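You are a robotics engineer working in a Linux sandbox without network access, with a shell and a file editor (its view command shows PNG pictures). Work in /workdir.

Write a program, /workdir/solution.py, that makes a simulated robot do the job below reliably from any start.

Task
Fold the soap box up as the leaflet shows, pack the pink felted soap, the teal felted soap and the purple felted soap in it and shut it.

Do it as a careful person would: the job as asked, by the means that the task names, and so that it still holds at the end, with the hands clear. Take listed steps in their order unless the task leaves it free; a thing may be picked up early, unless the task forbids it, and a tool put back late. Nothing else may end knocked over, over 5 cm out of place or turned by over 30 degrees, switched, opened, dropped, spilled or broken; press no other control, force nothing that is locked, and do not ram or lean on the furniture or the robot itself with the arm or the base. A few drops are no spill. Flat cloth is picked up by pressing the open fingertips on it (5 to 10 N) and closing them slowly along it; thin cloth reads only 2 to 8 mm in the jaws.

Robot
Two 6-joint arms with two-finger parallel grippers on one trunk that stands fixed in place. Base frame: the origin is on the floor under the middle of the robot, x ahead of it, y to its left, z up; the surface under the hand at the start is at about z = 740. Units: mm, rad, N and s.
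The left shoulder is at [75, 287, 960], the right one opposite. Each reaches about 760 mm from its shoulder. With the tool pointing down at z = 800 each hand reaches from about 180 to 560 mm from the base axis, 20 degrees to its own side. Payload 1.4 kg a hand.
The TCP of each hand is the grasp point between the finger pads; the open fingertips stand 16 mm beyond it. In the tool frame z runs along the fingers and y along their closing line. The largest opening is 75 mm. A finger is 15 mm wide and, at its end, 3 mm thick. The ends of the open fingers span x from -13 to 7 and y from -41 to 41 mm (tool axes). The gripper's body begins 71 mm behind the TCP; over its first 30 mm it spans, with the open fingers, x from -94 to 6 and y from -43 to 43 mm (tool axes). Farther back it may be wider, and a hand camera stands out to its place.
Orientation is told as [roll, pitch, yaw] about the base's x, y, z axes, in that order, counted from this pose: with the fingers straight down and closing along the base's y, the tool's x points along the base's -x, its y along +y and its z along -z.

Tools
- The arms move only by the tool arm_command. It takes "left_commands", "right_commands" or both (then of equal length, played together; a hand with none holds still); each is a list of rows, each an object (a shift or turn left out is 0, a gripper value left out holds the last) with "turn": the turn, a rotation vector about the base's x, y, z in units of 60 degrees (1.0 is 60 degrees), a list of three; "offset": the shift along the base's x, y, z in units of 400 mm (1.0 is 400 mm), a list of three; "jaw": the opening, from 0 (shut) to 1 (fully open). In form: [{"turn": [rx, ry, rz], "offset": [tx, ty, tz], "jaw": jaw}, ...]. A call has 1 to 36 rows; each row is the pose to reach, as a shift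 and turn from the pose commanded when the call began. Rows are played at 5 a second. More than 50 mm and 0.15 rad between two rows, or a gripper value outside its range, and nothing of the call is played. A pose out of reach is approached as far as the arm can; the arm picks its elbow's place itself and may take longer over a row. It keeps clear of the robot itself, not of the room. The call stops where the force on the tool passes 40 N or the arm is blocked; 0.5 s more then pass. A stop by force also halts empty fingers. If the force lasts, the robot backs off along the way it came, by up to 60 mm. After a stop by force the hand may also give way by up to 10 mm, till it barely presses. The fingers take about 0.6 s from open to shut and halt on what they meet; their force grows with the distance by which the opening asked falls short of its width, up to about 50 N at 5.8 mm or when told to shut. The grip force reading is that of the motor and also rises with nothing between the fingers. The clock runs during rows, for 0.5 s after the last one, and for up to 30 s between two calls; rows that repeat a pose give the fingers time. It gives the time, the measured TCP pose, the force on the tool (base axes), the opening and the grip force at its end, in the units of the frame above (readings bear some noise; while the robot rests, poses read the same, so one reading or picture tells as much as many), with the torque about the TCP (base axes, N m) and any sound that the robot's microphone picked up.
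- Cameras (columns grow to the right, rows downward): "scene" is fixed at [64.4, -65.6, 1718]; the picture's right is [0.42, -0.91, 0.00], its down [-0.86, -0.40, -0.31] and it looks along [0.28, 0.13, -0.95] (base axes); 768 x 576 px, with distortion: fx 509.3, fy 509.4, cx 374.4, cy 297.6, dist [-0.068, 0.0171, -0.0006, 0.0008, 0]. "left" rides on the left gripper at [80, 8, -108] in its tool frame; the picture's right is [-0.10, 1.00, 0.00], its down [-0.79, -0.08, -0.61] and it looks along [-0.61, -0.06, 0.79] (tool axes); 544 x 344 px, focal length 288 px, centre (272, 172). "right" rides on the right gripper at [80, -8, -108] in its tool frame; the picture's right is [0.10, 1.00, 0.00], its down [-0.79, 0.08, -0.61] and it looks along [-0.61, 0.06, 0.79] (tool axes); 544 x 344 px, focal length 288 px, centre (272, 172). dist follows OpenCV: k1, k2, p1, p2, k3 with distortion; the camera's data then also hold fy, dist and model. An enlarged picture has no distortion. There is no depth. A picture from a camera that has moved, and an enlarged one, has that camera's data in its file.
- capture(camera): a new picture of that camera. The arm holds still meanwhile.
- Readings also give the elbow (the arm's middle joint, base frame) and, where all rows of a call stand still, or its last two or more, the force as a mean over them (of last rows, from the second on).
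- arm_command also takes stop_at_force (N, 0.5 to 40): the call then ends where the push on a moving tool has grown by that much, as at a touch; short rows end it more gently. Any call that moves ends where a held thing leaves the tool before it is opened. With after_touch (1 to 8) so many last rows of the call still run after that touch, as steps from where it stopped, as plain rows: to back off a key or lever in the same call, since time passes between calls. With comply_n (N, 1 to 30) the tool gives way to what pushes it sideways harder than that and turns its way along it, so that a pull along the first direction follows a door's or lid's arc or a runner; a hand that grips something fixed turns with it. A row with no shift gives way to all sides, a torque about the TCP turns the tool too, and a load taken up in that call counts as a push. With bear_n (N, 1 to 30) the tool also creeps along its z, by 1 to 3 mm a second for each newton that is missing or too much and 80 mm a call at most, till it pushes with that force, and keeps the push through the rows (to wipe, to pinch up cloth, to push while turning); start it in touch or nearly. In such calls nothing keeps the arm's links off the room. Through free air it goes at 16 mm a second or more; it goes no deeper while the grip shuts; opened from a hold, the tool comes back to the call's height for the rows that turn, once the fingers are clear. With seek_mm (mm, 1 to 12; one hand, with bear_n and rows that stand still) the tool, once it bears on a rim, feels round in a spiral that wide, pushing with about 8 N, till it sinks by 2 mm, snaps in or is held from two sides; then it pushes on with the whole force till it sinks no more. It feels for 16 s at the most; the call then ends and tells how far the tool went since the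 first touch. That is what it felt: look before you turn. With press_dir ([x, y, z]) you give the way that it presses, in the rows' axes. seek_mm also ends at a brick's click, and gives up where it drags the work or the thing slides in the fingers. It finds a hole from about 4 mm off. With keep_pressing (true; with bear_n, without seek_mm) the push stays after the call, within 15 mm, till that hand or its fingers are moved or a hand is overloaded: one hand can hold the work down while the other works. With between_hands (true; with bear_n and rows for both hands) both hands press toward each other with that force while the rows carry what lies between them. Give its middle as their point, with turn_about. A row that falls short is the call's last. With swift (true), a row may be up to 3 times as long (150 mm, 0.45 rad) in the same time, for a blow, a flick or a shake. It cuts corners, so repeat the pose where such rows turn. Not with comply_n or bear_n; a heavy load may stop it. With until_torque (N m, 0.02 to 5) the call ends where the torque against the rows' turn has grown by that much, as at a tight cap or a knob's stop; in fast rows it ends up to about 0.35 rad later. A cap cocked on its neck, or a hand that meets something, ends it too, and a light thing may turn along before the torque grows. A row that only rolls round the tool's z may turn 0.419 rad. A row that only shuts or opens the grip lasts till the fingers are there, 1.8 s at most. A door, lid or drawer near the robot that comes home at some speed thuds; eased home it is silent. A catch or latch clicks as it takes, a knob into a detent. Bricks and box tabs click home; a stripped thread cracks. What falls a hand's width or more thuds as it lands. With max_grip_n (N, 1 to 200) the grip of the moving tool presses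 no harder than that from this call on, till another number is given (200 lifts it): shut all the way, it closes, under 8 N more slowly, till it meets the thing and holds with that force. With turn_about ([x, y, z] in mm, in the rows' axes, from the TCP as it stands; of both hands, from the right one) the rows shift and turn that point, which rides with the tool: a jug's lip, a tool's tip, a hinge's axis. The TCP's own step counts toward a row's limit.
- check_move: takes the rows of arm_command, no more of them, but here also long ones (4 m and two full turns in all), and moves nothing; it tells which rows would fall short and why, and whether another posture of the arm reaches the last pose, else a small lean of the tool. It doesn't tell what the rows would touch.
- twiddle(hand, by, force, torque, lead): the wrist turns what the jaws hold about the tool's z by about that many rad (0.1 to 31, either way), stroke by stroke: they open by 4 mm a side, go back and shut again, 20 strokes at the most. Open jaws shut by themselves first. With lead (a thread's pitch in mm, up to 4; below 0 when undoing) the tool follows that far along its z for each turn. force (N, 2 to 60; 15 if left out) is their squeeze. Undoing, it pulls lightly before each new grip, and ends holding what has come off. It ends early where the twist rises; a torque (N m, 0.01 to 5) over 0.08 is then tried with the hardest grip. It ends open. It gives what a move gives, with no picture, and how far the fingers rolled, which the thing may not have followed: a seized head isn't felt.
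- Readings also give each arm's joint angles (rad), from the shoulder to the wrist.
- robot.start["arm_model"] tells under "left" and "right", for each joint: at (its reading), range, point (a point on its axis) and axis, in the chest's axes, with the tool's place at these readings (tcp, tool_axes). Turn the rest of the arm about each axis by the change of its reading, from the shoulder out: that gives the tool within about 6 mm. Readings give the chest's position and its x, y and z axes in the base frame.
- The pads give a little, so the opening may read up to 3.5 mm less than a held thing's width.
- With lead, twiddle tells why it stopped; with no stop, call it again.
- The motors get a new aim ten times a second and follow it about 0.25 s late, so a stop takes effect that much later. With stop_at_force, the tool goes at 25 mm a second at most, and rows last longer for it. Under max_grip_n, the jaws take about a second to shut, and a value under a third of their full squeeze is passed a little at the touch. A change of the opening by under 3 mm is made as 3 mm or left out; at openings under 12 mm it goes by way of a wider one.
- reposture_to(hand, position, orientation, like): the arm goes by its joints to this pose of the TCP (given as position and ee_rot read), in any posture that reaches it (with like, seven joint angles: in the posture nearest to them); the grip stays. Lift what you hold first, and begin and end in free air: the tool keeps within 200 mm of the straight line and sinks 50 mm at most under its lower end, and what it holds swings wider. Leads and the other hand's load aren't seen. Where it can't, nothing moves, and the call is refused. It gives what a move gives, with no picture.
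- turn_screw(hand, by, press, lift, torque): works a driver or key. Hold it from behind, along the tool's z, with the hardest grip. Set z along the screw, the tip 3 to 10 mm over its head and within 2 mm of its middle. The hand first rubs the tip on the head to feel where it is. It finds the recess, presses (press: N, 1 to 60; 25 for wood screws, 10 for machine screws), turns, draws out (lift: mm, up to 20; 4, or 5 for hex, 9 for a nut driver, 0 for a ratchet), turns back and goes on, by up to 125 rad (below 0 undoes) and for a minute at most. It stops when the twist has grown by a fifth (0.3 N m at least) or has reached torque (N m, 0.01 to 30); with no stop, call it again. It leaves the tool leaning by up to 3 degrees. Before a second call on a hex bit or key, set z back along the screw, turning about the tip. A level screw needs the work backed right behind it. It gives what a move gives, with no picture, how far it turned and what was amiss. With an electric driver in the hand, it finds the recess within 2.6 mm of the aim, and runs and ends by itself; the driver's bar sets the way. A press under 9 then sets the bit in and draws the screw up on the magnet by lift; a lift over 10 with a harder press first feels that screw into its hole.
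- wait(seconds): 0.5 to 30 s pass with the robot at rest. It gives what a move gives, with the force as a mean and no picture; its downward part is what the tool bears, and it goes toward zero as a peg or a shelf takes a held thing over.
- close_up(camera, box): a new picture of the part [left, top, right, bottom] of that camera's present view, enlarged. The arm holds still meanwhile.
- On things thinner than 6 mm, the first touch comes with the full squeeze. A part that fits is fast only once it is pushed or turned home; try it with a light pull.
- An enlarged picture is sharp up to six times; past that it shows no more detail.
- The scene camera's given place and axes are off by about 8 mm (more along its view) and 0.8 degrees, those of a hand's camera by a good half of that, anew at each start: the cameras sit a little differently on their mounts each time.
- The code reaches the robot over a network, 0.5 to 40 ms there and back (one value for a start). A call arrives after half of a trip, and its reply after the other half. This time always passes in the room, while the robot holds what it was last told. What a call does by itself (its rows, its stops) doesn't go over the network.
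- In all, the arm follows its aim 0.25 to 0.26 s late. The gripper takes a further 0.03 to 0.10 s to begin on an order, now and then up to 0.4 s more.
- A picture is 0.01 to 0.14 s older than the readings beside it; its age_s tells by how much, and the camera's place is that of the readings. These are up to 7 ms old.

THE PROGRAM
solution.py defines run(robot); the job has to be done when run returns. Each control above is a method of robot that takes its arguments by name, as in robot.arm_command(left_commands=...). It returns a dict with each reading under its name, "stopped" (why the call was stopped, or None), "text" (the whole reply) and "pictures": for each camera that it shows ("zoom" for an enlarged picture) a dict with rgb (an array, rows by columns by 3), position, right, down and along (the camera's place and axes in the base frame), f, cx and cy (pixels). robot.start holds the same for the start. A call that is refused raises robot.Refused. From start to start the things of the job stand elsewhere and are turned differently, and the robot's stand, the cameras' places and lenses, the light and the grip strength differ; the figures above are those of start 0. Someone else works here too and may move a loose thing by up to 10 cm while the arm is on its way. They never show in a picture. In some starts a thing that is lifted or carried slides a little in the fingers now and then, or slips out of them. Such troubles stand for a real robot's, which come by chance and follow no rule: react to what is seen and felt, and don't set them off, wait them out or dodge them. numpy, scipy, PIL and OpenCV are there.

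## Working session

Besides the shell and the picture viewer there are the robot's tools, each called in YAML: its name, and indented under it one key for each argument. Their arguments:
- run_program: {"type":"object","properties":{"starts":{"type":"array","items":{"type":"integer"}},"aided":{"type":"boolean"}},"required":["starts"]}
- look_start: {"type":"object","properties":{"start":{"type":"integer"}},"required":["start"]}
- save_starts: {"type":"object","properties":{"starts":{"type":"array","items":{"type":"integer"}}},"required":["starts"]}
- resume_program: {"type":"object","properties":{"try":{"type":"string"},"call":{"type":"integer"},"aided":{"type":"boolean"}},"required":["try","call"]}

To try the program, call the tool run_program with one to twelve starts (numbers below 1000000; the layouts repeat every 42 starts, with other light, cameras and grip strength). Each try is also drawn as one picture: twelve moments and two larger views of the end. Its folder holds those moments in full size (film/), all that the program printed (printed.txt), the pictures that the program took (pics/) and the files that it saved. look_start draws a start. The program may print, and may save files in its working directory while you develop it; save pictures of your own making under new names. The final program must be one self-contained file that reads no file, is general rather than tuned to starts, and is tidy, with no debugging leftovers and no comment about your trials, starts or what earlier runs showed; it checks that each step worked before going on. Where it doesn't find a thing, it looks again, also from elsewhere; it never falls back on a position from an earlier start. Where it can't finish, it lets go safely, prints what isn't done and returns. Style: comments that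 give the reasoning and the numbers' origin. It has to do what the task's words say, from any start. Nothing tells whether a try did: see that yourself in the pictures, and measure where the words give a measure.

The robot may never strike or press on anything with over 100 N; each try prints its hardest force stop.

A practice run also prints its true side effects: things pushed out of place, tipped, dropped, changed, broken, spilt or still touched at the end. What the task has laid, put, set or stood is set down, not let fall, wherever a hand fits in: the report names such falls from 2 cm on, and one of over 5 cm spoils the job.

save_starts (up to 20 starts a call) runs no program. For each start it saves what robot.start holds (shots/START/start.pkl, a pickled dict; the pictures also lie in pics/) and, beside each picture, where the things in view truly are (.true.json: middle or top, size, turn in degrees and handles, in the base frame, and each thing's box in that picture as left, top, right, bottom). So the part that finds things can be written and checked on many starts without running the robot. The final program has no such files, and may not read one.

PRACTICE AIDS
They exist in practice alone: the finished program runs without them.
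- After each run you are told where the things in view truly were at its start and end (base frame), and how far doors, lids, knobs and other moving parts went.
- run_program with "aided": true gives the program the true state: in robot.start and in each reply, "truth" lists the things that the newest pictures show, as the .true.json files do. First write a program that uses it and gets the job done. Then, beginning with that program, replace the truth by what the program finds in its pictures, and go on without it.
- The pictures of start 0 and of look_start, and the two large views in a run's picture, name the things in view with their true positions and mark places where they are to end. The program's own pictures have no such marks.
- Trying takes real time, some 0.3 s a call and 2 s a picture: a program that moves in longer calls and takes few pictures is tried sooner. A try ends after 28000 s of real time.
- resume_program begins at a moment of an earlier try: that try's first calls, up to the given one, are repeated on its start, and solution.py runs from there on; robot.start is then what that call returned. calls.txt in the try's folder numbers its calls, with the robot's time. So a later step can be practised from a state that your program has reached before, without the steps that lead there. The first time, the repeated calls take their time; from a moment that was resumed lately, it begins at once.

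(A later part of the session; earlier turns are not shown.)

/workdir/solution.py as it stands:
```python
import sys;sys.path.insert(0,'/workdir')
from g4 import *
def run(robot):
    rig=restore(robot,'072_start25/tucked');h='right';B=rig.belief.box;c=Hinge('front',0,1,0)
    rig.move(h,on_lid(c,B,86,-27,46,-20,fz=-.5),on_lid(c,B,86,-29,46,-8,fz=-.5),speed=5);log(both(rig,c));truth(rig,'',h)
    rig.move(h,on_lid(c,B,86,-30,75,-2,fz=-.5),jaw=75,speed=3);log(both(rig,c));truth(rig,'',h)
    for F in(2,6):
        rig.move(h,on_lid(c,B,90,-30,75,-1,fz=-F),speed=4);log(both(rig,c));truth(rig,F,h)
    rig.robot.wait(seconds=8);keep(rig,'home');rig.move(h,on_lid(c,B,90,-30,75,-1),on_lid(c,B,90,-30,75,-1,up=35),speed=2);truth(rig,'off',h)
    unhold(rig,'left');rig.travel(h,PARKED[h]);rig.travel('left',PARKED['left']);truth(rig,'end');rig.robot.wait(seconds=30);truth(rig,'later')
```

```bash
cd /workdir && cat g4.py f2.py; for r in 052 053 056; do echo "--- $r"; cat runs/${r}_start25/solution.py; done
```

```text
import sys;sys.path.insert(0,'/workdir')
from g3 import *
def reraise2(rig,low=55,to=74):
    box=rig.belief.box;opts=[];h='left';a0=box.angles['flap']
    for fl,le in itertools.product((1,-1),(0,15,-15)):
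        c=Hinge('back',0,fl,le);opts.append((c,raise_path(c,box,14,a0,n=5),30))
    c,P=team(rig,'left',opts,[p.shifted(EZ*23,p.force*.6) for p in pressers(box,[(-15,-30),(15,-30)],(25,35),(240,270,300))])
    cf=Hinge('flap',0,c.flip,c.lean);hover(rig,h,cf);B=rig.belief.box
    hold(rig,'right',Pose(B.world(box.local(P.x)),B.R@box.R.T@P.R,P.at,P.force))
    ps=raise_path(c,B,14,a0,to=55,end=65)+raise_path(c,B,14,a0,to=low-3,end=65)[-1:];p=ps[0]
    rig.move(h,p.shifted(-p.R[:,2]*45),jaw=36,max_grip_n=200);rig.move(h,p);rig.settle(h,1.5);rig.grip(h,0,rows=4);log(' pinch',rig.opening(h));truth(rig,'',h)
    rig.move(h,*ps,speed=20);rig.robot.wait(seconds=7);truth(rig,'raised');ps=raise_path(c,B,14,a0,to=to,end=65);rig.move(h,ps[-1]);truth(rig);rig.move(h,ps[-6].pushing((0,0,0)),speed=20)
    rig.grip(h,40);p=rig.pose(h);rig.move(h,p,p.shifted(-p.R[:,2]*50),speed=20);truth(rig,'let go')
def lever(c,B,al,f=0):
    b=min(al,90);d=np.interp(al,[125,160],[140,65]);x=vec(0,1.35)+47*dirn(b)+d*dirn(al)+2.5*dirn(al-90)
    c.lean=np.interp(al,[30,90,160],[-42,-28,-15])
    return tip_pose(c,B,*x,-np.interp(al,[30,90,160],[58,40,45]),0,0,*(dirn(al+90)*f*140/d))
def on_lid(c,B,lid,v,w,roll=-10,fs=0,fz=0,up=0):
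    return tip_pose(c,B,v+86.5,49.7+(86.5-v)*np.tan(np.radians(90-lid))+up,roll,w,-1,fs,fz)
def stop_pose(c,B,v,z,f=0):
    return tip_pose(c,B,86.5-v,z,-20,0,0,0,-f)
def both(rig,c):
    return [where(rig,'right',c,k)[:2]-[86.5,0] for k in(-1,1)],rig.opening('right')
def plan_tuck(rig):
    B=rig.belief.box;best=(-1e9,);cl=Hinge('back',0,1,0);L=arm_spheres('left',lever(cl,B,160).joints('left'),0)
    cl.lean=-10;L2=arm_spheres('left',stop_pose(cl,B,92,1).joints('left'),0)
    for fl,le in itertools.product((1,-1),(0,12,-12,24,-24)):
        c=Hinge('front',0,fl,le);ps=[on_lid(c,B,70,-21,75,up=40),on_lid(c,B,70,-21,75),on_lid(c,B,81,-21,54,fs=5),on_lid(c,B,90,-35,75,0,fz=-8)]
        e,s=ease('right',ps,rig.fixtures,70)
        if e>-100:
            g=min(gap(s,L),gap(s,L2));log(fl,le,e,g);sc=min(e,g,15)-abs(le)/4
            if sc>best[0]: best=(sc,c)
    log('tuck',best[0],best[1].flip,best[1].lean);return best[1]
def bring(rig):
    h='left';B=rig.belief.box;a0=B.angles['back']+B.angles['lid'];c=Hinge('back',0,1,0)
    a0=max(a0-8,1)+8;P=lever(c,B,a0-8)
    rig.grip(h,0);rig.travel(h,P.shifted(-P.R[:,2]*30));rig.move(h,P,jaw=0,max_grip_n=200)
    go=lambda a,b,f=1.2:rig.move(h,*[lever(c,B,x,f) for x in np.linspace(a,b,int(abs(b-a)/5)+2)[1:]],speed=15)
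    go(a0-8,125);truth(rig,'125');go(125,160);truth(rig,'160');see(rig,['scene']);keep(rig,'brought')
def tuck(rig):
    h='right';B=rig.belief.box;c=plan_tuck(rig);cl=Hinge('back',0,1,-10)
    rig.grip(h,75);rig.travel(h,on_lid(c,B,70,-26,75,up=50));see(rig,['scene',h]);B=rig.belief.box
    rig.move(h,on_lid(c,B,70,-26,75,fz=-1));rig.settle(h,2);log(both(rig,c));truth(rig,'A on',h)
    p=rig.pose('left');rig.move('left',p,p.shifted(EZ*20+B.R[:,1]*10),stop_pose(cl,B,105,75),stop_pose(cl,B,100,10),speed=15);rig.settle('left')
    rig.move('left',stop_pose(cl,B,92,1.5),stop_pose(cl,B,92,1.5,4),stop_pose(cl,B,92,1.5,12),speed=4);log('stop',B.local(rig.pose('left').x),both(rig,c));truth(rig,'stop',h);keep(rig,'ready');return
    fs=0
    for lid,w in((70,62),(70,54),(74,53),(78,53),(81,53)):
        for k in range(4):
            rig.move(h,on_lid(c,B,lid,-21,w,fs=fs,fz=-1.3),jaw=w,speed=5);A,Bt=both(rig,c)[0];log(lid,w,fs,A,Bt)
            err=-21-A[0]
            if abs(err)<2.5: break
            fs=np.clip(fs+err/9,0,8)
        truth(rig,'',h)
    keep(rig,'tucked')
    rig.move(h,on_lid(c,B,82,-25,75,-3,fz=-2),jaw=75,speed=5);log(both(rig,c));truth(rig,'',h)
    for F in(3,8):
        rig.move(h,on_lid(c,B,90,-30,75,0,fz=-F),speed=4);log(both(rig,c));truth(rig,F,h)
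    rig.robot.wait(seconds=8);keep(rig,'home');rig.move(h,on_lid(c,B,90,-30,75,0),on_lid(c,B,90,-30,75,0,up=25),speed=2);truth(rig,'off',h)
    unhold(rig,'left');rig.travel(h,PARKED[h]);rig.travel('left',PARKED['left']);truth(rig,'end');rig.robot.wait(seconds=30);truth(rig,'later')
def tuck2(rig):
    h='right';B=rig.belief.box;c=Hinge('front',0,1,0)
    for lid,w,fs in((72,60,.3),(72,46,.8),(77,45,.8),(80,45,.8)):
        rig.move(h,on_lid(c,B,lid,-21,w,-15,fs=fs,fz=-1.3),jaw=w,speed=5);log(lid,w,fs,both(rig,c));truth(rig,'',h)
    keep(rig,'tucked')
    rig.move(h,on_lid(c,B,83,-25,75,-3,fz=-2),jaw=75,speed=5);log(both(rig,c));truth(rig,'',h)
    for F in(3,8):
        rig.move(h,on_lid(c,B,90,-30,75,0,fz=-F),speed=4);log(both(rig,c));truth(rig,F,h)
    rig.robot.wait(seconds=8);keep(rig,'home');rig.move(h,on_lid(c,B,90,-30,75,0),on_lid(c,B,90,-30,75,0,up=25),speed=2);truth(rig,'off',h)
    unhold(rig,'left');rig.travel(h,PARKED[h]);rig.travel('left',PARKED['left']);truth(rig,'end');rig.robot.wait(seconds=30);truth(rig,'later')
def at_flap(c,B,lid,gap_,roll=-15):
    "outer tip gap_ before the flap's crease and 24 below it; inner tip on the lid"
    e=90-lid;s=173-163.5*cos(e)-gap_;z=48.35+163.5*sin(e)-24
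    w=(49.7+(173-s)*np.tan(np.radians(e))-z)/(sin(-roll)+cos(roll)*np.tan(np.radians(e)))
    return tip_pose(c,B,s,z,roll,w,1),w
def tuck3(rig):
    h='right';B=rig.belief.box;c=Hinge('front',0,1,0)
    rig.move(h,on_lid(c,B,67,-28,75,-12),speed=5);rig.settle(h,2);log(both(rig,c));truth(rig,'',h)
    for lid,g in((67,12),(67,0),(72,0),(76,0),(80,0)):
        P,w=at_flap(c,B,lid,g);rig.move(h,P.pushing(B.R[:,1]*.3),jaw=w,speed=5);log(lid,w,B.local(P.x),both(rig,c));truth(rig,'',h)
    keep(rig,'tucked')
    rig.move(h,on_lid(c,B,82,-25,75,-3,fz=-.5),jaw=75,speed=5);log(both(rig,c));truth(rig,'',h)
    for F in(2,6):
        rig.move(h,on_lid(c,B,90,-30,75,0,fz=-F),speed=4);log(both(rig,c));truth(rig,F,h)
    rig.robot.wait(seconds=8);keep(rig,'home');rig.move(h,on_lid(c,B,90,-30,75,0),on_lid(c,B,90,-30,75,0,up=25),speed=2);truth(rig,'off',h)
    unhold(rig,'left');rig.travel(h,PARKED[h]);rig.travel('left',PARKED['left']);truth(rig,'end');rig.robot.wait(seconds=30);truth(rig,'later')
def tuck4(rig):
    h='right';B=rig.belief.box;c=Hinge('front',0,1,0)
    rig.move(h,on_lid(c,B,67,-25,75,-25),speed=5);rig.settle(h,2);log(both(rig,c));truth(rig,'',h);fs=.5
    for lid in(67,74,79,84):
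        for k in range(4):
            rig.move(h,on_lid(c,B,lid,-25,46,-25,fs,-.3),jaw=46,speed=5);A,Bt=both(rig,c)[0];log(lid,fs,A,Bt)
            err=-66.7-Bt[0]
            if abs(err)<2 or lid>80: break
            fs=np.clip(fs+err/7,0,3)
        truth(rig,'',h)
    keep(rig,'tucked')
    rig.move(h,on_lid(c,B,84,-27,50,-10,fz=-.3),on_lid(c,B,84,-27,50,2,fz=-.3),jaw=52,speed=5);log(both(rig,c));truth(rig,'',h);rig.grip(h,75)
    for F in(2,6):
        rig.move(h,on_lid(c,B,90,-30,75,2,fz=-F),speed=4);log(both(rig,c));truth(rig,F,h)
    rig.robot.wait(seconds=8);keep(rig,'home');rig.move(h,on_lid(c,B,90,-30,75,0),on_lid(c,B,90,-30,75,0,up=25),speed=2);truth(rig,'off',h)
    unhold(rig,'left');rig.travel(h,PARKED[h]);rig.travel('left',PARKED['left']);truth(rig,'end');rig.robot.wait(seconds=30);truth(rig,'later')
import sys;sys.path.insert(0,'/workdir')
from f1 import *
def tip_pose(c,box,s,z,roll,w,k,fs=0,fz=0):
    "fingertip k (-1 inner, 1 outer) at s inward, z up"
    R=box.R@turn(c.axis,roll)@turn(c.out,c.lean)@aim(-EZ,c.out*c.flip)
    return Pose(box.world(c.origin-c.out*s+EZ*z),R,vec(-7*np.sign(round(R[2,0],1)),k*c.flip*w/2,TIP),EZ*fz-box.R@c.out*fs)
def pressers(box,spots,tilts,aways):
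    for spot,tilt,away,az in itertools.product(spots,tilts,aways,range(0,360,30)):
        R=box.R@aim(-EZ*cos(tilt)-vec(cos(away),sin(away),0)*sin(tilt),vec(cos(az),sin(az),0))
        yield Pose(box.world([*spot,1.5]),R,vec(-7*np.sign(round(R[2,0],1)),0,TIP),-EZ*18)
def team(rig,h,options,holds):
    "options: list of (thing, poses, opening)"
    box=rig.belief.box;card=card_spheres(box);ob=np.vstack([rig.fixtures,card]);g=OTHER[h];H=[];W=[]
    for P in holds:
        e,s=ease(g,[P,P.shifted(EZ*50)],ob,0)
        if e>0: H.append((min(e,gap(s,card)+3),P,s))
    for o,ps,w in options:
        e,s=ease(h,ps,rig.fixtures,w)
        if e>0: W.append((e,o,s))
    H.sort(key=lambda x:-x[0]);best=max(((min(a[0],b[0],gap(a[2],b[2])-10,12)-abs(a[1].lean)/5+b[0]/100,a[1],b[1]) for a in W for b in H[:60]),key=lambda x:x[0])
    log('team',len(W),len(H),best[0],best[1].flip,best[1].lean,best[1].origin,box.local(best[2].x),best[2].R[:,2]@box.R,best[2].R[:,0]@box.R);return best[1:]
def hold(rig,g,P):
    rig.travel(g,P.shifted(EZ*50));rig.grip(g,0,rows=1);rig.move(g,P.shifted(EZ*8));rig.settle(g)
    rig.move(g,P.pushing((0,0,0)),P.pushing(-EZ*4),P,speed=5);rig.holder=g
def unhold(rig,g):
    rig.holder=None;p=rig.pose(g);rig.move(g,p,p.shifted(EZ*25-p.R[:,2]*40),speed=15)
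def lift_path(c,B,R,N=5,end=100):
    ps=[]
    for f in np.arange(0,end+.1,2.5):
        over=np.interp(f,[0,30,90],[1.5,1.5,22]);rad=np.interp(f,[0,35,60],[N,N,0]);tan=np.interp(f,[0,10],[0,230/R])
        ps.append(tip_pose(c,B,-R*cos(f)-1.35*sin(f),1.35+R*sin(f)-over,-8,50,1,rad*cos(f)+tan*sin(f),-rad*sin(f)+tan*cos(f)))
    return ps
def where(rig,h,c,k):
    x=rig.belief.box.local(rig.pose(h,(0,k*c.flip*rig.opening(h)/2,TIP)).x)-c.origin;return vec(-x@c.out,x[2],rig.opening(h))
def lift(rig,h,c,R):
    B=rig.belief.box;T=lambda s,z,*f:tip_pose(c,B,s,z,-8,50,1,*f)
    rig.move(h,T(-R-9,30),jaw=50,speed=20);rig.move(h,T(-R-9,7));rig.settle(h)
    rig.move(h,T(-R-9,0),T(-R-9,0,0,-2),T(-R,0,2,-2),T(-R,0,6,-1),speed=3);log(' at edge',where(rig,h,c,1))
    ps=lift_path(c,B,R);ok=rig.follow(h,ps[:13]);log(' 30',where(rig,h,c,1));truth(rig,'','scene')
    ok=ok and rig.follow(h,ps[13:]);log(' up',where(rig,h,c,1));rig.robot.wait(seconds=4);truth(rig,'','scene')
    if ok: rig.move(h,ps[-8].pushing((0,0,0)),ps[20].pushing((0,0,0)))
    p=rig.pose(h);rig.move(h,p.shifted(EZ*50),speed=20)
def roll_path(c,B,r0=55):
    keys=np.array([(-88,30,r0,46,0,0),(-25,31,r0,46,0,0),(-1.4,32,r0,46,5,-3),(-1.4,32,45,44,6,-3),(-1.4,32,30,41,6,-3.5),(-1.4,32,15,38,6,-4),(-1.4,32,0,34,6,-4),(-1.4,26,0,26,6,-4),(-1.4,21,0,17,6,-3),(-1.4,20,0,10,5,-2)],float)
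    ps,ws,marks=[],[],[]
    for a,b,n in zip(keys,keys[1:],(8,6,4,5,5,5,4,3,3)):
        for s,z,r,w,fs,fz in np.linspace(a,b,n+1)[1:]: ps.append(tip_pose(c,B,s,z,-r,w,1,fs,fz));ws.append(w)
        marks.append(len(ps))
    return ps,ws,marks
def roll(rig,h,c,FM=19):
    B=rig.belief.box;ps,ws,marks=roll_path(c,B);P=ps[0];g=OTHER[h];H=rig.goal[g]
    def rehold():
        if rig.holder is None: rig.move(g,H);rig.holder=g
    rig.travel(h,P.shifted(EZ*15-P.R[:,2]*15));rig.move(h,P,jaw=ws[0]);rig.settle(h,2)
    ok=rig.follow(h,ps[:marks[1]],ws[:marks[1]]);fz=-3;truth(rig,'',h)
    for z,r,w in ((30,45,45),(30,30,42),(30,15,39),(29,5,35),(25,0,28),(21,0,20),(20,0,13),(20,0,10)):
        for k in range(3):
            rehold();P=tip_pose(c,B,-1.4,z,-r,w,1,6 if w>15 else 3,fz);ok=rig.move(h,P,jaw=w,rate=3,speed=6)
            f=rig.push(h,P.at)@B.R;o=where(rig,h,c,1);fz=np.clip(f[2],-FM,-3) if ok else fz
            if ok and (o[1]<z+7 or P.force[2]<=-FM): break
        log(' roll',z,r,w,o,f,rig.reading[h+'_gripper_force']);truth(rig,'',h)
    keep(rig,'clamped')
    rig.grip(h,7,rows=5);log(' shut',where(rig,h,c,1),rig.reading[h+'_gripper_force']);truth(rig,'',h)
    p=rig.pose(h);rig.move(h,p);rig.grip(h,30);rig.move(h,p.shifted(-p.R[:,2]*60-B.R[:,1]*10),speed=20)
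def dirn(a): return vec(-cos(a),sin(a))
def carry_path(c,B,ell,f1=85,phi=90,n=20):
    ps=[]
    for f,P in np.linspace((0,90),(f1,phi),n):
        x=vec(0,1.35)+47*dirn(f)+7*dirn((f+P)/2)+ell*dirn(P)
        ps.append(tip_pose(c,B,*x,P-90,0,0,*(dirn(f+90)*np.interp(f,[0,30],[0,3]))))
    return ps
def raise_end(rig,h,c,goal=25):
    for k in range(5):
        hover(rig,h,c,{c.name:(0,70)} if k else {},'pr')
        if rig.belief.box.angles[c.name]+rig.belief.box.angles['inner']*(c.name=='top')>goal: return
        prise(rig,h,c)
def front(rig,stage=0):
    box=rig.belief.box;opts=[]
    for fl,le in itertools.product((1,-1),(0,15,25)):
        c=Hinge('front',0,fl,le);opts.append((c,carry_path(c,box,5)[::4]+roll_path(c,box)[0][::6],50))
    c,P=team(rig,'right',opts,pressers(box,[(0,35),(-30,35),(30,35)],(30,45),(60,90,120)));h='right'
    ci=Hinge('top',0,c.flip,c.lean);ci.width=51.5
    if stage<1:
        g,cp=choose(rig,'top',(0,),lambda c,b:[c.pose(b,10,1,-3,64,16,.15,2),c.pose(b,2,1,35,50,16,0,2)]);rig.travel(OTHER[g],PARKED[OTHER[g]]);cp.width=51.5;raise_end(rig,g,cp);keep(rig,'prised')
    if stage<2:
        rig.travel('left',PARKED['left']);hover(rig,h,ci);B=rig.belief.box
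        hold(rig,'left',Pose(B.world(box.local(P.x)),B.R@box.R.T@P.R,P.at,P.force))
        w=ci.width*cos(B.angles['inner']+B.angles['top'])+18
        rig.move(h,ci.pose(B,10,9,-5,w),speed=10,jaw=w,max_grip_n=200);rig.settle(h)
        rig.move(h,ci.pose(B,9,3,-5,w,2),speed=4);rig.grip(h,0,rows=5);log(' pinch',tips(rig,h,ci));truth(rig,'',h)
        ell=np.clip(tips(rig,h,ci)[1]-8,0,35);ps=carry_path(c,B,ell)
        ok=rig.move(h,*ps[:10]);truth(rig,'',h);ok=ok and rig.move(h,*ps[10:]);log(' top',where(rig,h,c,0));rig.robot.wait(seconds=5);truth(rig,'',h)
        if ok: rig.move(h,*ps[-1:10:-1],ps[11].pushing((0,0,0)))
        rig.grip(h,30);p=rig.pose(h);rig.move(h,p,p.shifted(-p.R[:,2]*60),speed=15)
        see(rig,['scene','right'],tag='lifted');keep(rig,'lifted')
    c.lean=max(c.lean,24);roll(rig,'right',c);unhold(rig,'left');see(rig,['scene','right'],tag='rolled');keep(rig,'rolled')
--- 052
import sys;sys.path.insert(0,'/workdir')
from f2 import *
def run(robot):
    rig=restore(robot,'051_start25/clamped');B=rig.belief.box;g='left';h='right'
    rig.belief.angles.update(front=90,top=52,inner=122)
    c=Hinge('front',0,-1,24)
    unhold(rig,g);truth(rig,'unheld',h)
    tilt,away,az=33,60,150
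    Rm=B.R@aim(-EZ*cos(tilt)-vec(cos(away),sin(away),0)*sin(tilt),vec(cos(az),sin(az),0))
    P=Pose(B.world([66,-82,54]),Rm,vec(0,0,TIP))
    rig.move(g,P.shifted(EZ*25+B.R[:,1]*50),P.shifted(EZ*10),speed=15);rig.settle(g);rig.look(g);truth(rig,'above',h);keep(rig,'above')
    for F in (2,8,14,20,26,32):
        ok=rig.move(g,P.pushing(-EZ*F),speed=4);log(F,ok,B.local(rig.pose(g).x),rig.push(g,P.at)@B.R,where(rig,h,c,1));truth(rig,'',h)
        if not ok: break
    rig.look(g)
    p=rig.pose(g);rig.move(g,p,p.shifted(EZ*25-p.R[:,2]*40),speed=15);truth(rig,'off',h)
    p=rig.pose(h);rig.move(h,p);rig.grip(h,30);rig.move(h,p.shifted(-p.R[:,2]*60),speed=20);truth(rig,'free',h);truth(rig,'','scene')
--- 053
import sys;sys.path.insert(0,'/workdir')
from f2 import *
def run(robot):
    rig=restore(robot,'052_start25/above');B=rig.belief.box;g='left';h='right'
    c=Hinge('front',0,-1,24);P=rig.goal[g].shifted(-EZ*10)
    for F in (2,20):
        ok=rig.move(g,P.pushing(-EZ*F),speed=4);log(F,ok,B.local(rig.pose(g).x),rig.push(g,P.at)@B.R,where(rig,h,c,1));truth(rig,'',h)
    keep(rig,'pressed')
    for w in (7,4):
        rig.grip(h,w);log(w,where(rig,h,c,1),rig.reading[h+'_gripper_force']);truth(rig,'',h)
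    for F in (26,32):
        ok=rig.move(g,P.pushing(-EZ*F),speed=4);log(F,ok,B.local(rig.pose(g).x),rig.push(g,P.at)@B.R,where(rig,h,c,1));truth(rig,'',h)
    rig.grip(h,11);log(where(rig,h,c,1),rig.reading[h+'_gripper_force']);truth(rig,'',h)
    rig.look(g)
    p=rig.pose(g);rig.move(g,p,p.shifted(EZ*25-p.R[:,2]*40),speed=15);truth(rig,'off',h)
    p=rig.pose(h);rig.move(h,p);rig.grip(h,30);truth(rig,'free',h);truth(rig,'','scene')
--- 056
import sys;sys.path.insert(0,'/workdir')
from g2 import *
def run(robot):
    rig=restore(robot,'053_start25/pressed');B=rig.belief.box;g='left';h='right';P=rig.goal[g]
    rig.grip(h,7);truth(rig,'',h);rig.grip(h,12);truth(rig,'',h)
    rig.move(g,P.pushing(-EZ*28),speed=4);truth(rig,'',h)
    p=rig.pose(g);rig.move(g,p,p.shifted(EZ*15-p.R[:,2]*25),speed=15);rig.travel(g,PARKED[g]);a=truth(rig,'off',h)
    if a['top']<85: return
    p=rig.pose(h);rig.move(h,p);rig.grip(h,30);rig.move(h,p.shifted(-p.R[:,2]*75));see(rig,['scene','right'],tag='latched');keep(rig,'latched')
    ear(rig,'far back ear',60,90);keep(rig,'ears')
    g,cp=choose(rig,'flap',(0,),lambda c,b:[c.pose(b,10,1,-3,54,16,.15,2),c.pose(b,2,1,35,40,16,0,2)]);rig.travel(OTHER[g],PARKED[OTHER[g]])
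    for k in range(5):
        hover(rig,g,cp,tag='pr')
        if rig.belief.box.angles['flap']>22: break
        prise(rig,g,cp)
    else: return
    keep(rig,'prised');back_up(rig);keep(rig,'laid')
```

```bash
cd /workdir && ls runs; for r in 041 042 051 058 059 060 063 070 072 073; do echo "--- $r"; cat runs/${r}_start25/solution.py; done; cat logs.sh lay.py mont.py build.py
```

```text
004_start11
005_start11
006_start12
007_start12
008_start14
009_start14
010_start14
011_start14
012_start27
013_start27
014_start14
015_start14
016_start14
017_start25
018_start25
019_start25
020_start25
021_start25
022_start25
023_start25
024_start25
025_start25
026_start25
027_start25
028_start25
029_start25
030_start25
031_start25
032_start25
033_start25
034_start25
035_start25
036_start25
037_start25
038_start25
039_start18
039_start19
039_start25
040_start18
040_start25
041_start18
041_start25
042_start25
043_start25
044_start25
045_start25
046_start25
047_start25
048_start25
049_start25
050_start25
051_start25
052_start25
053_start25
054_start25
055_start25
056_start25
057_start25
058_start25
059_start25
060_start25
061_start25
062_start25
063_start25
064_start25
065_start25
066_start25
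067_start25
068_start25
069_start25
070_start25
071_start25
072_start25
073_start25
--- 041
import sys,time;sys.path.insert(0,'/workdir')
from dev import *
def choose(rig,name,alongs,keys,leans=(0,20,-20)):
    box=rig.belief.box;ob=np.vstack([rig.fixtures,card_spheres(box,[n for n in NAMES if name not in lineage(n)])]);best=(-1e9,)
    for h,al,fl,le in itertools.product(HANDS,alongs,(1,-1),leans):
        c=Hinge(name,al,fl,le);e=ease(h,keys(c,box)+[c.pose(box,30,110,-3,75)],ob)[0]
        sc=min(e,20)-abs(le)/4-abs(al-alongs[0])/15+e/100+(fl>0)
        if sc>best[0]: best=(sc,h,c,e)
    log('choose',name,best[1],best[2].origin,best[2].flip,best[2].lean,best[3]);return best[1:3]
def hover(rig,h,c,rng={},tag=''):
    rig.travel(h,c.pose(rig.belief.box,30,110,-3,75));rig.grip(h,75,rows=1) if rig.opening(h)<70 else 0;see(rig,['scene',h],rng,tag)
def leave(rig,h,c,w):
    rig.grip(h,w,rows=3);p=rig.pose(h);rig.move(h,p,speed=15);rig.move(h,p.shifted(-p.R[:,2]*30+EZ*25))
def prise(rig,h,c,F=16,L=2,r=35):
    B=rig.belief.box;e=c.width*cos(B.angles[c.name]);w=e+17
    rig.move(h,c.pose(B,10,9,-3,w),speed=10,jaw=w,max_grip_n=200);rig.settle(h)
    rig.move(h,c.pose(B,10,1.5,-3,w,0,.15),c.pose(B,10,1.5,-3,w,4,.15),speed=4)
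    w=e+5;rig.grip(h,w,rows=2);log(' near',tips(rig,h,c));rig.move(h,c.pose(B,4,1.5,-3,w,4,.15),c.pose(B,4,1.5,-3,w,F,.15,L),speed=5);log(' pressed',tips(rig,h,c))
    w=e-1;rig.grip(h,w,rows=3);log(' clamp',w,tips(rig,h,c))
    ok=rig.move(h,c.pose(B,2,1.5,r,w+3,F,0,L),rate=2,speed=8);log(' rolled',tips(rig,h,c))
    if ok: rig.robot.wait(seconds=3);rig.move(h,c.pose(B,2,1.5,r-15,w+3,F/3),c.pose(B,2,3,r-15,w+3),rate=5)
    leave(rig,h,c,w+14)
def pinch(rig,h,c,r=32):
    B=rig.belief.box;w=c.width*cos(B.angles[c.name])+18
    rig.move(h,c.pose(B,10,9,-5,w),speed=10,jaw=w,max_grip_n=200);rig.settle(h)
    rig.move(h,c.pose(B,9,3,-5,w,2),speed=4)
    rig.grip(h,0,rows=5);log(' pinch',tips(rig,h,c))
    ok=rig.opening(h)<8;z=np.clip(tips(rig,h,c)[1],4,40)
    arc=lambda t,f:c.pose(B,z*sin(t)+1.4*cos(t),z*cos(t),t,2.5,f)
    if ok: ok=rig.move(h,*[arc(t,2.5) for t in np.linspace(0,r,4)],speed=8);log(' over',tips(rig,h,c));rig.robot.wait(seconds=4)
    if ok: rig.move(h,arc(r/2,2),arc(0,1),rate=6)
    leave(rig,h,c,56)
def squeeze(rig,h,c,goal,r=32,F=16,L=4):
    B=rig.belief.box;a0=B.angles[c.name];W=c.width;X=min(W+8,65-W*cos(a0));log(' X',X)
    rig.move(h,c.pose(B,X,W+15,4,75),speed=15,jaw=75,max_grip_n=200);rig.move(h,c.pose(B,X,9,4,75),speed=10);rig.settle(h)
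    rig.move(h,c.pose(B,X,1.5,4,75),c.pose(B,X,1.5,4,75,4),c.pose(B,X,1.5,4,75,F),speed=4);log(' pressed',tips(rig,h,c))
    ok=rig.move(h,c.pose(B,X,1.5,r,75,F,0,L),rate=3);log(' rolled',tips(rig,h,c))
    g=180-goal;w=75
    for k in range(5):
        s0,z0,s,z=tips(rig,h,c)[:4];th=180-np.degrees(np.arctan2(z-z0+1.35,s)-1.35/np.hypot(s,z));log('  at',w,th,tips(rig,h,c))
        if not ok or th>goal-2: break
        end=max(min(s0*sin(g)/sin(g+r)-2,w-3.1),w-25)
        if end<10: break
        ws=np.linspace(w,end,int((w-end)/3.05)+1);w=end
        ok=rig.follow(h,[c.pose(B,X,1.5,r,x+2,F,0,L) for x in np.r_[ws[1:],end,end]],np.r_[ws[0],ws[1:],end])
    if ok:
        rig.robot.wait(seconds=7);truth(rig,'',h)
        ws=np.linspace(w,75,9)[1:];rig.follow(h,[c.pose(B,X,1.5,r,w,F/2) for w in ws],ws);rig.move(h,c.pose(B,X,3,15,75))
    leave(rig,h,c,75)
def fold(rig,name,alongs,goal=87):
    last=None;extra=0
    for k in range(10):
        a0=rig.belief.box.angles[name]
        if a0>goal-4: return
        if a0<25: op,keys=prise,lambda c,b:[c.pose(b,10,1,-3,64,16,.15,2),c.pose(b,2,1,35,50,16,0,2)]
        elif a0<55: op,keys=pinch,lambda c,b:[c.pose(b,10,2,-3,64,10),c.pose(b,3,6,30,0)]
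        else: op,keys=lambda *a:squeeze(*a,148),lambda c,b:[c.pose(b,48,2,4,75,14),c.pose(b,48,2,32,75,14)]
        h,c=choose(rig,name,alongs,keys)
        if (h,c.flip,c.lean,*c.origin)!=last: rig.travel(OTHER[h],PARKED[OTHER[h]]);hover(rig,h,c)
        last=(h,c.flip,c.lean,*c.origin)
        op(rig,h,c);hover(rig,h,c,{name:(0,120)},'after')
def ear(rig,name,lo,hi):
    goal=(lo+hi)/2/.6;angs=lambda a,b:np.linspace(a,b,int(abs(b-a)/5)+2)
    for k in range(4):
        box=rig.belief.box;a0=box.angles[name]
        if a0>lo: return
        ob=np.vstack([rig.fixtures,card_spheres(box)]);best=(-1e9,)
        for h,fl,le in itertools.product(HANDS,(1,-1),(0,10,20,-10)):
            c=Corner(name,fl,le);ps=[c.pose(box,a,1.5,16)[0] for a in(-12,60,goal)]+[c.pose(box,-12,110)[0]]
            good=(ps[1].R[:,0]@box.R@c.way(150))>0
            e=ease(h,ps,ob)[0];sc=min(e,12)+4*good-abs(le-(0 if good else 15))/4+e/100
            if sc>best[0]: best=(sc,h,c,e,good)
        _,h,c,e,good=best;log('choose',name,h,c.flip,c.lean,e,good,'top', c.pose(box,60)[0].R[:,2]@box.R@c.way(150))
        rig.travel(OTHER[h],PARKED[OTHER[h]]);s=a0-14
        rig.travel(h,c.pose(box,s,110)[0]);rig.grip(h,75,rows=1);see(rig,['scene',h]);B=rig.belief.box
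        P,w=c.pose(B,s,55);rig.move(h,P,speed=20,jaw=w);rig.move(h,c.pose(B,s,9)[0]);rig.settle(h)
        rig.move(h,c.pose(B,s)[0],c.pose(B,s,1.5,4)[0],c.pose(B,s,1.5,16)[0],speed=4)
        def go(a,b,F):
            ps,ws=zip(*[c.pose(B,x,1.5,F) for x in angs(a,b)]);ok=rig.follow(h,ps+ps[-1:],ws[:1]+ws);P,w=c.pose(B,b,1.5,F);p=rig.pose(h,P.at)
            log('  swept',b,(p.x-P.x)@B.R,np.degrees(rotvec(p.R@P.R.T)),w,rig.opening(h));return ok
        ok=go(s,60,16);truth(rig,'',h);ok=ok and go(60,goal,16)
        if ok: rig.robot.wait(seconds=7);truth(rig,'',h);ok=go(goal,.6*goal-15,12)
        p=rig.pose(h);rig.move(h,p,p.shifted(-p.R[:,2]*65),speed=15);rig.grip(h,75,rows=1)
        rig.travel(h,c.pose(B,60,120)[0]);see(rig,['scene',h],{name:(0,120)},'after');goal+=10
def run(robot):
    rig=boot(robot);calib(rig);keep(rig,'cal')
    for name in('near','far'):
        fold(rig,name,(0,-40,40));keep(rig,name)
    for name,lo,hi in(('near front ear',68,90),('far front ear',68,90),('near back ear',72,96),('far back ear',72,96)):
        ear(rig,name,lo,hi);keep(rig,name.replace(' ','_'))
--- 042
import sys;sys.path.insert(0,'/workdir')
from f1 import *
def run(robot):
    rig=restore(robot,'041_start25/far');leaflet25(rig)
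    for name,lo,hi in(('near front ear',68,90),('far front ear',68,90),('near back ear',72,96),('far back ear',72,96)):
        ear(rig,name,lo,hi);keep(rig,name.replace(' ','_'))
--- 051
import sys;sys.path.insert(0,'/workdir')
from f2 import *
def run(robot):
    rig=restore(robot,'042_start25/near_back_ear');front(rig)
--- 058
import sys;sys.path.insert(0,'/workdir')
from g2 import *
def run(robot):
    rig=restore(robot,'056_start25/prised');box=rig.belief.box
    for n,u in(('far',-1),('near',1)):
        twist(rig,n+' back ear',160,'left',pressers(box,[(0,-25),(30*u,-25),(50*u,-25)],(25,35),(240,270,300)))
    see(rig,['scene']);keep(rig,'ears')
    if min(rig.belief.angles[n+' back ear'] for n in('far','near'))<85: return
    back_up(rig);keep(rig,'laid')
--- 059
import sys;sys.path.insert(0,'/workdir')
from g2 import *
def run(robot):
    rig=restore(robot,'058_start25/laid')
    flat(rig,'flap',(0,),170);keep(rig,'flap')
    for n in('near wing','far wing'): crease(rig,n,(215,200,230));keep(rig,n[:3])
--- 060
import sys;sys.path.insert(0,'/workdir')
from g3 import *
def run(robot):
    rig=restore(robot,'059_start25/far');rig.travel('left',PARKED['left']);rig.robot.capture(camera='scene');see(rig,['scene'])
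    pack1(rig,'pink',SEATS[0]);pack1(rig,'teal',SEATS[1]);keep(rig,'two');pull(rig,'purple',100);keep(rig,'pulled')
    if not pack1(rig,'purple',SEATS[2]): return
    rig.travel('right',PARKED['right']);keep(rig,'packed')
    reraise(rig);see(rig,['scene']);keep(rig,'raised')
    shut(rig)
--- 063
import sys;sys.path.insert(0,'/workdir')
from g3 import *
def run(robot):
    rig=restore(robot,'060_start25/packed')
    for n in('near wing','far wing'): flat(rig,n,(215,200,230),172)
    flat(rig,'flap',(0,),184);keep(rig,'flat');a=rig.belief.angles
    if a['back']*210+a['lid']*163>12*57: shut(rig)
--- 070
import sys;sys.path.insert(0,'/workdir')
from g4 import *
def run(robot):
    rig=restore(robot,'063_start25/flat')
    reraise2(rig,28,64);unhold(rig,'right');rig.travel('right',PARKED['right']);see(rig,['scene'],tag='raised');keep(rig,'raised');a=rig.belief.angles
    if a['back']*210+a['lid']*163>12*57: bring(rig);tuck(rig);tuck2(rig)
--- 072
import sys;sys.path.insert(0,'/workdir')
from g4 import *
def run(robot):
    rig=restore(robot,'070_start25/ready');tuck4(rig)
--- 073
import sys;sys.path.insert(0,'/workdir')
from g4 import *
def run(robot):
    rig=restore(robot,'072_start25/tucked');h='right';B=rig.belief.box;c=Hinge('front',0,1,0)
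    rig.move(h,on_lid(c,B,86,-27,46,-20,fz=-.5),on_lid(c,B,86,-29,46,-8,fz=-.5),speed=5);log(both(rig,c));truth(rig,'',h)
    rig.move(h,on_lid(c,B,86,-30,75,-2,fz=-.5),jaw=75,speed=3);log(both(rig,c));truth(rig,'',h)
    for F in(2,6):
        rig.move(h,on_lid(c,B,90,-30,75,-1,fz=-F),speed=4);log(both(rig,c));truth(rig,F,h)
    rig.robot.wait(seconds=8);keep(rig,'home');rig.move(h,on_lid(c,B,90,-30,75,-1),on_lid(c,B,90,-30,75,-1,up=35),speed=2);truth(rig,'off',h)
    unhold(rig,'left');rig.travel(h,PARKED[h]);rig.travel('left',PARKED['left']);truth(rig,'end');rig.robot.wait(seconds=30);truth(rig,'later')
#!/bin/bash
# logs.sh N [width] [grep -v pattern]
cd /workdir; for d in $(ls -d runs/* | sort -t/ -k2 -n | tail -${1:-1}); do echo "== $d"; grep -v -E "${3:-^err}" $d/log.txt | sed "s/ the commanded pose is now the measured one//; s/np.float64//g" | cut -c1-${2:-170}; tail -4 $d/printed.txt | cut -c1-200; done
import json,glob,numpy as np
def truth(s):
    T={}
    for f in glob.glob(f'/workdir/shots/{s}/pics/*.true.json'):
        d=json.load(open(f))
        for t in (d if isinstance(d,list) else d.get('things',d)): T[t['name']]=t
    return T
if __name__=='__main__':
  names=set()
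  for s in range(42):
    T=truth(s);names|=set(T)
    g=lambda n:(T[n]['centre'][:2],T[n].get('yaw')) if n in T else None
    f=lambda x:'   ?          ' if x is None else '%4d %4d %4d'%(*x[0],x[1])
    print(s,'|',f(g('soap box')),'|',f(g('soap tray')),'|',[ (k,f(g(k))) for k in T if 'soap' not in k])
  print(names)
import sys,glob,os,numpy as np,cv2
from PIL import Image
# mont.py pattern [cols] [width] [run]
runs=sorted(glob.glob('/workdir/runs/*'),key=lambda d:int(os.path.basename(d).split('_')[0]))
d=runs[-1] if len(sys.argv)<5 else [r for r in runs if os.path.basename(r).startswith(sys.argv[4])][0]
f=[]
for p in sys.argv[1].split(','): f+=sorted(glob.glob(d+'/'+p))
cols=int(sys.argv[2]) if len(sys.argv)>2 else 3;w=int(sys.argv[3]) if len(sys.argv)>3 else 500
I=[]
for x in f:
    a=np.array(Image.open(x).convert('RGB'));a=cv2.resize(a,(w,int(w*a.shape[0]/a.shape[1])),interpolation=cv2.INTER_AREA)
    cv2.putText(a,os.path.basename(x)[:-4],(4,14),0,.5,(255,255,0),1);I.append(a)
h=max(a.shape[0] for a in I);I=[np.pad(a,((0,h-a.shape[0]),(0,0),(0,0))) for a in I]
while len(I)%cols:I.append(I[0]*0)
Image.fromarray(np.vstack([np.hstack(I[i:i+cols]) for i in range(0,len(I),cols)])).save('/workdir/tmp/a.png');print(len(f))
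import glob
src=''.join(open(f).read() for f in sorted(glob.glob('/workdir/src/[a-z]_*.py')))
open('/workdir/core.py','w').write(src)
```

View /workdir/start0/pics/000_scene.png

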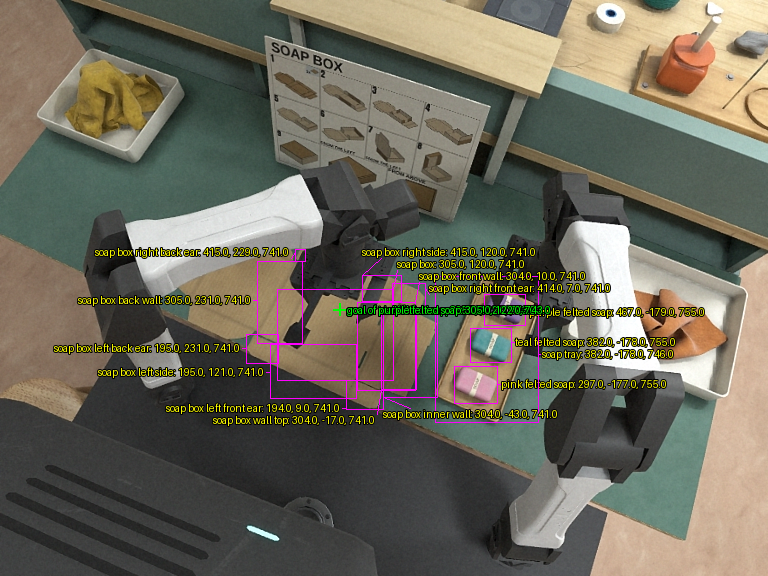

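```bash
cd /workdir && python3 lay.py | cut -c1-190; cat shots/0/pics/*scene*.true.json | head -c 2500
```

```text
0 |  305  120    0 |  382 -178  -91 | []
1 |  519  224   12 |  492 -188 -173 | []
2 |  417  170   13 |  349 -188  177 | []
3 |  380  135   21 |  308 -279   13 | []
4 |  302   13  -21 |  386 -264  -83 | []
5 |  396  147  -29 |    ?           | []
6 |  403  215   20 |  431 -108  -68 | []
7 |  487  129   32 |    ?           | []
8 |  384   -4   -4 |    ?           | []
9 |  351  162   -2 |  448 -131 -104 | []
10 |  384  286   -6 |  361  -46  -82 | []
11 |  545   94   29 |  492 -277   11 | []
12 |  430   87    3 |  365 -247    0 | []
13 |  420  207    7 |    ?           | []
14 |  487   94  -12 |  398 -317    6 | []
15 |  345  225  -24 |    ?           | []
16 |  538  225   16 |    ?           | [('napkin basket', ' 670 -410  -90')]
17 |  477  161    7 |  594 -145   87 | []
18 |  376  223    6 |    ?           | [('leaflet', ' 601  267  -90')]
19 |  413  176   -7 |  411 -172  161 | []
20 |  387   31   33 |  335 -252  -95 | []
21 |  307  229   -4 |  314 -170 -172 | []
22 |  472  132   21 |  409 -266  161 | []
23 |  373   82   27 |  273 -284  174 | []
24 |  389  152   15 |  265 -165  159 | [('leaflet', ' 600  202  -84')]
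25 |  388  188   -5 |    ?           | []
26 |  326  199  -13 |    ?           | []
27 |  475   64   13 |    ?           | []
28 |  393   34    3 |    ?           | []
29 |  406   71    9 |    ?           | []
30 |  346   91    2 |  343 -200  -97 | []
31 |  363  178  -10 |    ?           | [('napkin basket', ' 570 -460  -90')]
32 |  350  131    1 |  398 -144   86 | [('napkin basket', ' 520 -410  -90')]
33 |  429   10  -19 |    ?           | []
34 |  384  141    9 |  330 -239 -165 | []
35 |  421   87   14 |  351 -204   60 | []
36 |  423  169   26 |  405 -201  172 | []
37 |  422  200    9 |    ?           | [('leaflet', ' 650  205  -91')]
38 |  407  160   40 |  385 -136 -100 | []
39 |  448  188    7 |  469 -126  -99 | []
40 |  418  165   11 |    ?           | []
41 |  467  166    2 |  542 -155  -85 | []
{'soap box right side', 'teal felted soap', 'soap tray', 'soap box', 'pink felted soap', 'napkin basket', 'soap box left back ear', 'soap box wall top', 'soap box lid', 'purple felted soap',
{"time_s": 0.0, "things": [{"name": "soap box", "centre": [305.0, 120.0, 741.0], "size": [173.0, 173.0, 3.0], "yaw": 0.0, "tilt": 0, "foot_top_z": [740.0, 743.0], "box": [277, 289, 393, 380]}, {"name": "pink felted soap", "centre": [297.0, -177.0, 755.0], "size": [74.0, 48.0, 23.0], "yaw": -91.0, "tilt": 0, "foot_top_z": [744.0, 767.0], "box": [454, 366, 497, 403]}, {"name": "soap box inside", "top": [305.0, 122.0, 743.0], "size": [146.0, 136.0], "yaw": 0.0}, {"name": "teal felted soap", "centre": [382.0, -178.0, 755.0], "size": [74.0, 48.0, 23.0], "yaw": -91.0, "tilt": 0, "foot_top_z": [744.0, 767.0], "box": [470, 328, 511, 362]}, {"name": "purple felted soap", "centre": [467.0, -179.0, 755.0], "size": [74.0, 48.0, 23.0], "yaw": -91.0, "tilt": 0, "foot_top_z": [744.0, 767.0], "box": [484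, 294, 525, 325]}, {"name": "soap tray", "centre": [382.0, -178.0, 746.0], "size": [130.0, 270.0, 12.0], "yaw": -91.0, "tilt": 0, "foot_top_z": [740.0, 752.0], "box": [435, 276, 538, 422]}, {"name": "soap box left side", "centre": [195.0, 121.0, 741.0], "moves": "turns", "axis": [0.01, 1.0, 0.0], "pivot": [218.0, 121.0, 741.0], "now": -0.0, "shut_open": [90.0, 0.0], "box": [270, 344, 356, 398]}, {"name": "soap box inner wall", "centre": [304.0, -43.0, 741.0], "handles": [[304.0, -58.0, 741.0]], "moves": "turns", "axis": [-1.0, 0.01, 0.0], "pivot": [304.0, -20.0, 741.0], "now": 0.0, "shut_open": [90.0, 0.0], "box": [383, 313, 437, 397]}, {"name": "soap box front wall", "centre": [304.0, 10.0, 741.0], "moves": "turns", "axis": [-1.0, 0.01, 0.0], "pivot": [304.0, 34.0, 741.0], "now": -0.0, "shut_open": [90.0, 0.0], "box": [357, 302, 415, 390]}, {"name": "soap box left front ear", "centre": [194.0, 9.0, 741.0], "handles": [[204.0, -14.0, 741.0]], "moves": "turns", "axis": [-1.0, 0.01, 0.0], "pivot": [194.0, 38.0, 741.0], "now": -0.0, "shut_open": [90.0, 0.0], "box": [346, 380, 383, 409]}, {"name": "soap box wall top", "centre": [304.0, -17.0, 741.0], "moves": "turns", "axis": [-1.0, 0.01, 0.0], "pivot": [304.0, -13.0, 741.0], "now": -0.0, "shut_open": [90.0, 0.0], "box": [381, 312, 416, 389]}, {"name": "soap box right front ear", "centre": [414.0, 7.0, 741.0], "handles": [[410.0, -15.0, 741.0]], "moves": "turns", "axis": [-1.0, 0.01, 0.0], "pivot": [415.0, 37.0, 741.0], "now": -0.0, "shut_open": [90.0, 0.0], "box": [392, 283, 425, 312]}, {"name": "soap box back wall", "centre": [305.0, 231.0, 741.0], "moves": "turns", "axis": [1.0, -0.01, 0.0], "pivot": [305.0, 207.0, 741.0], 
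```

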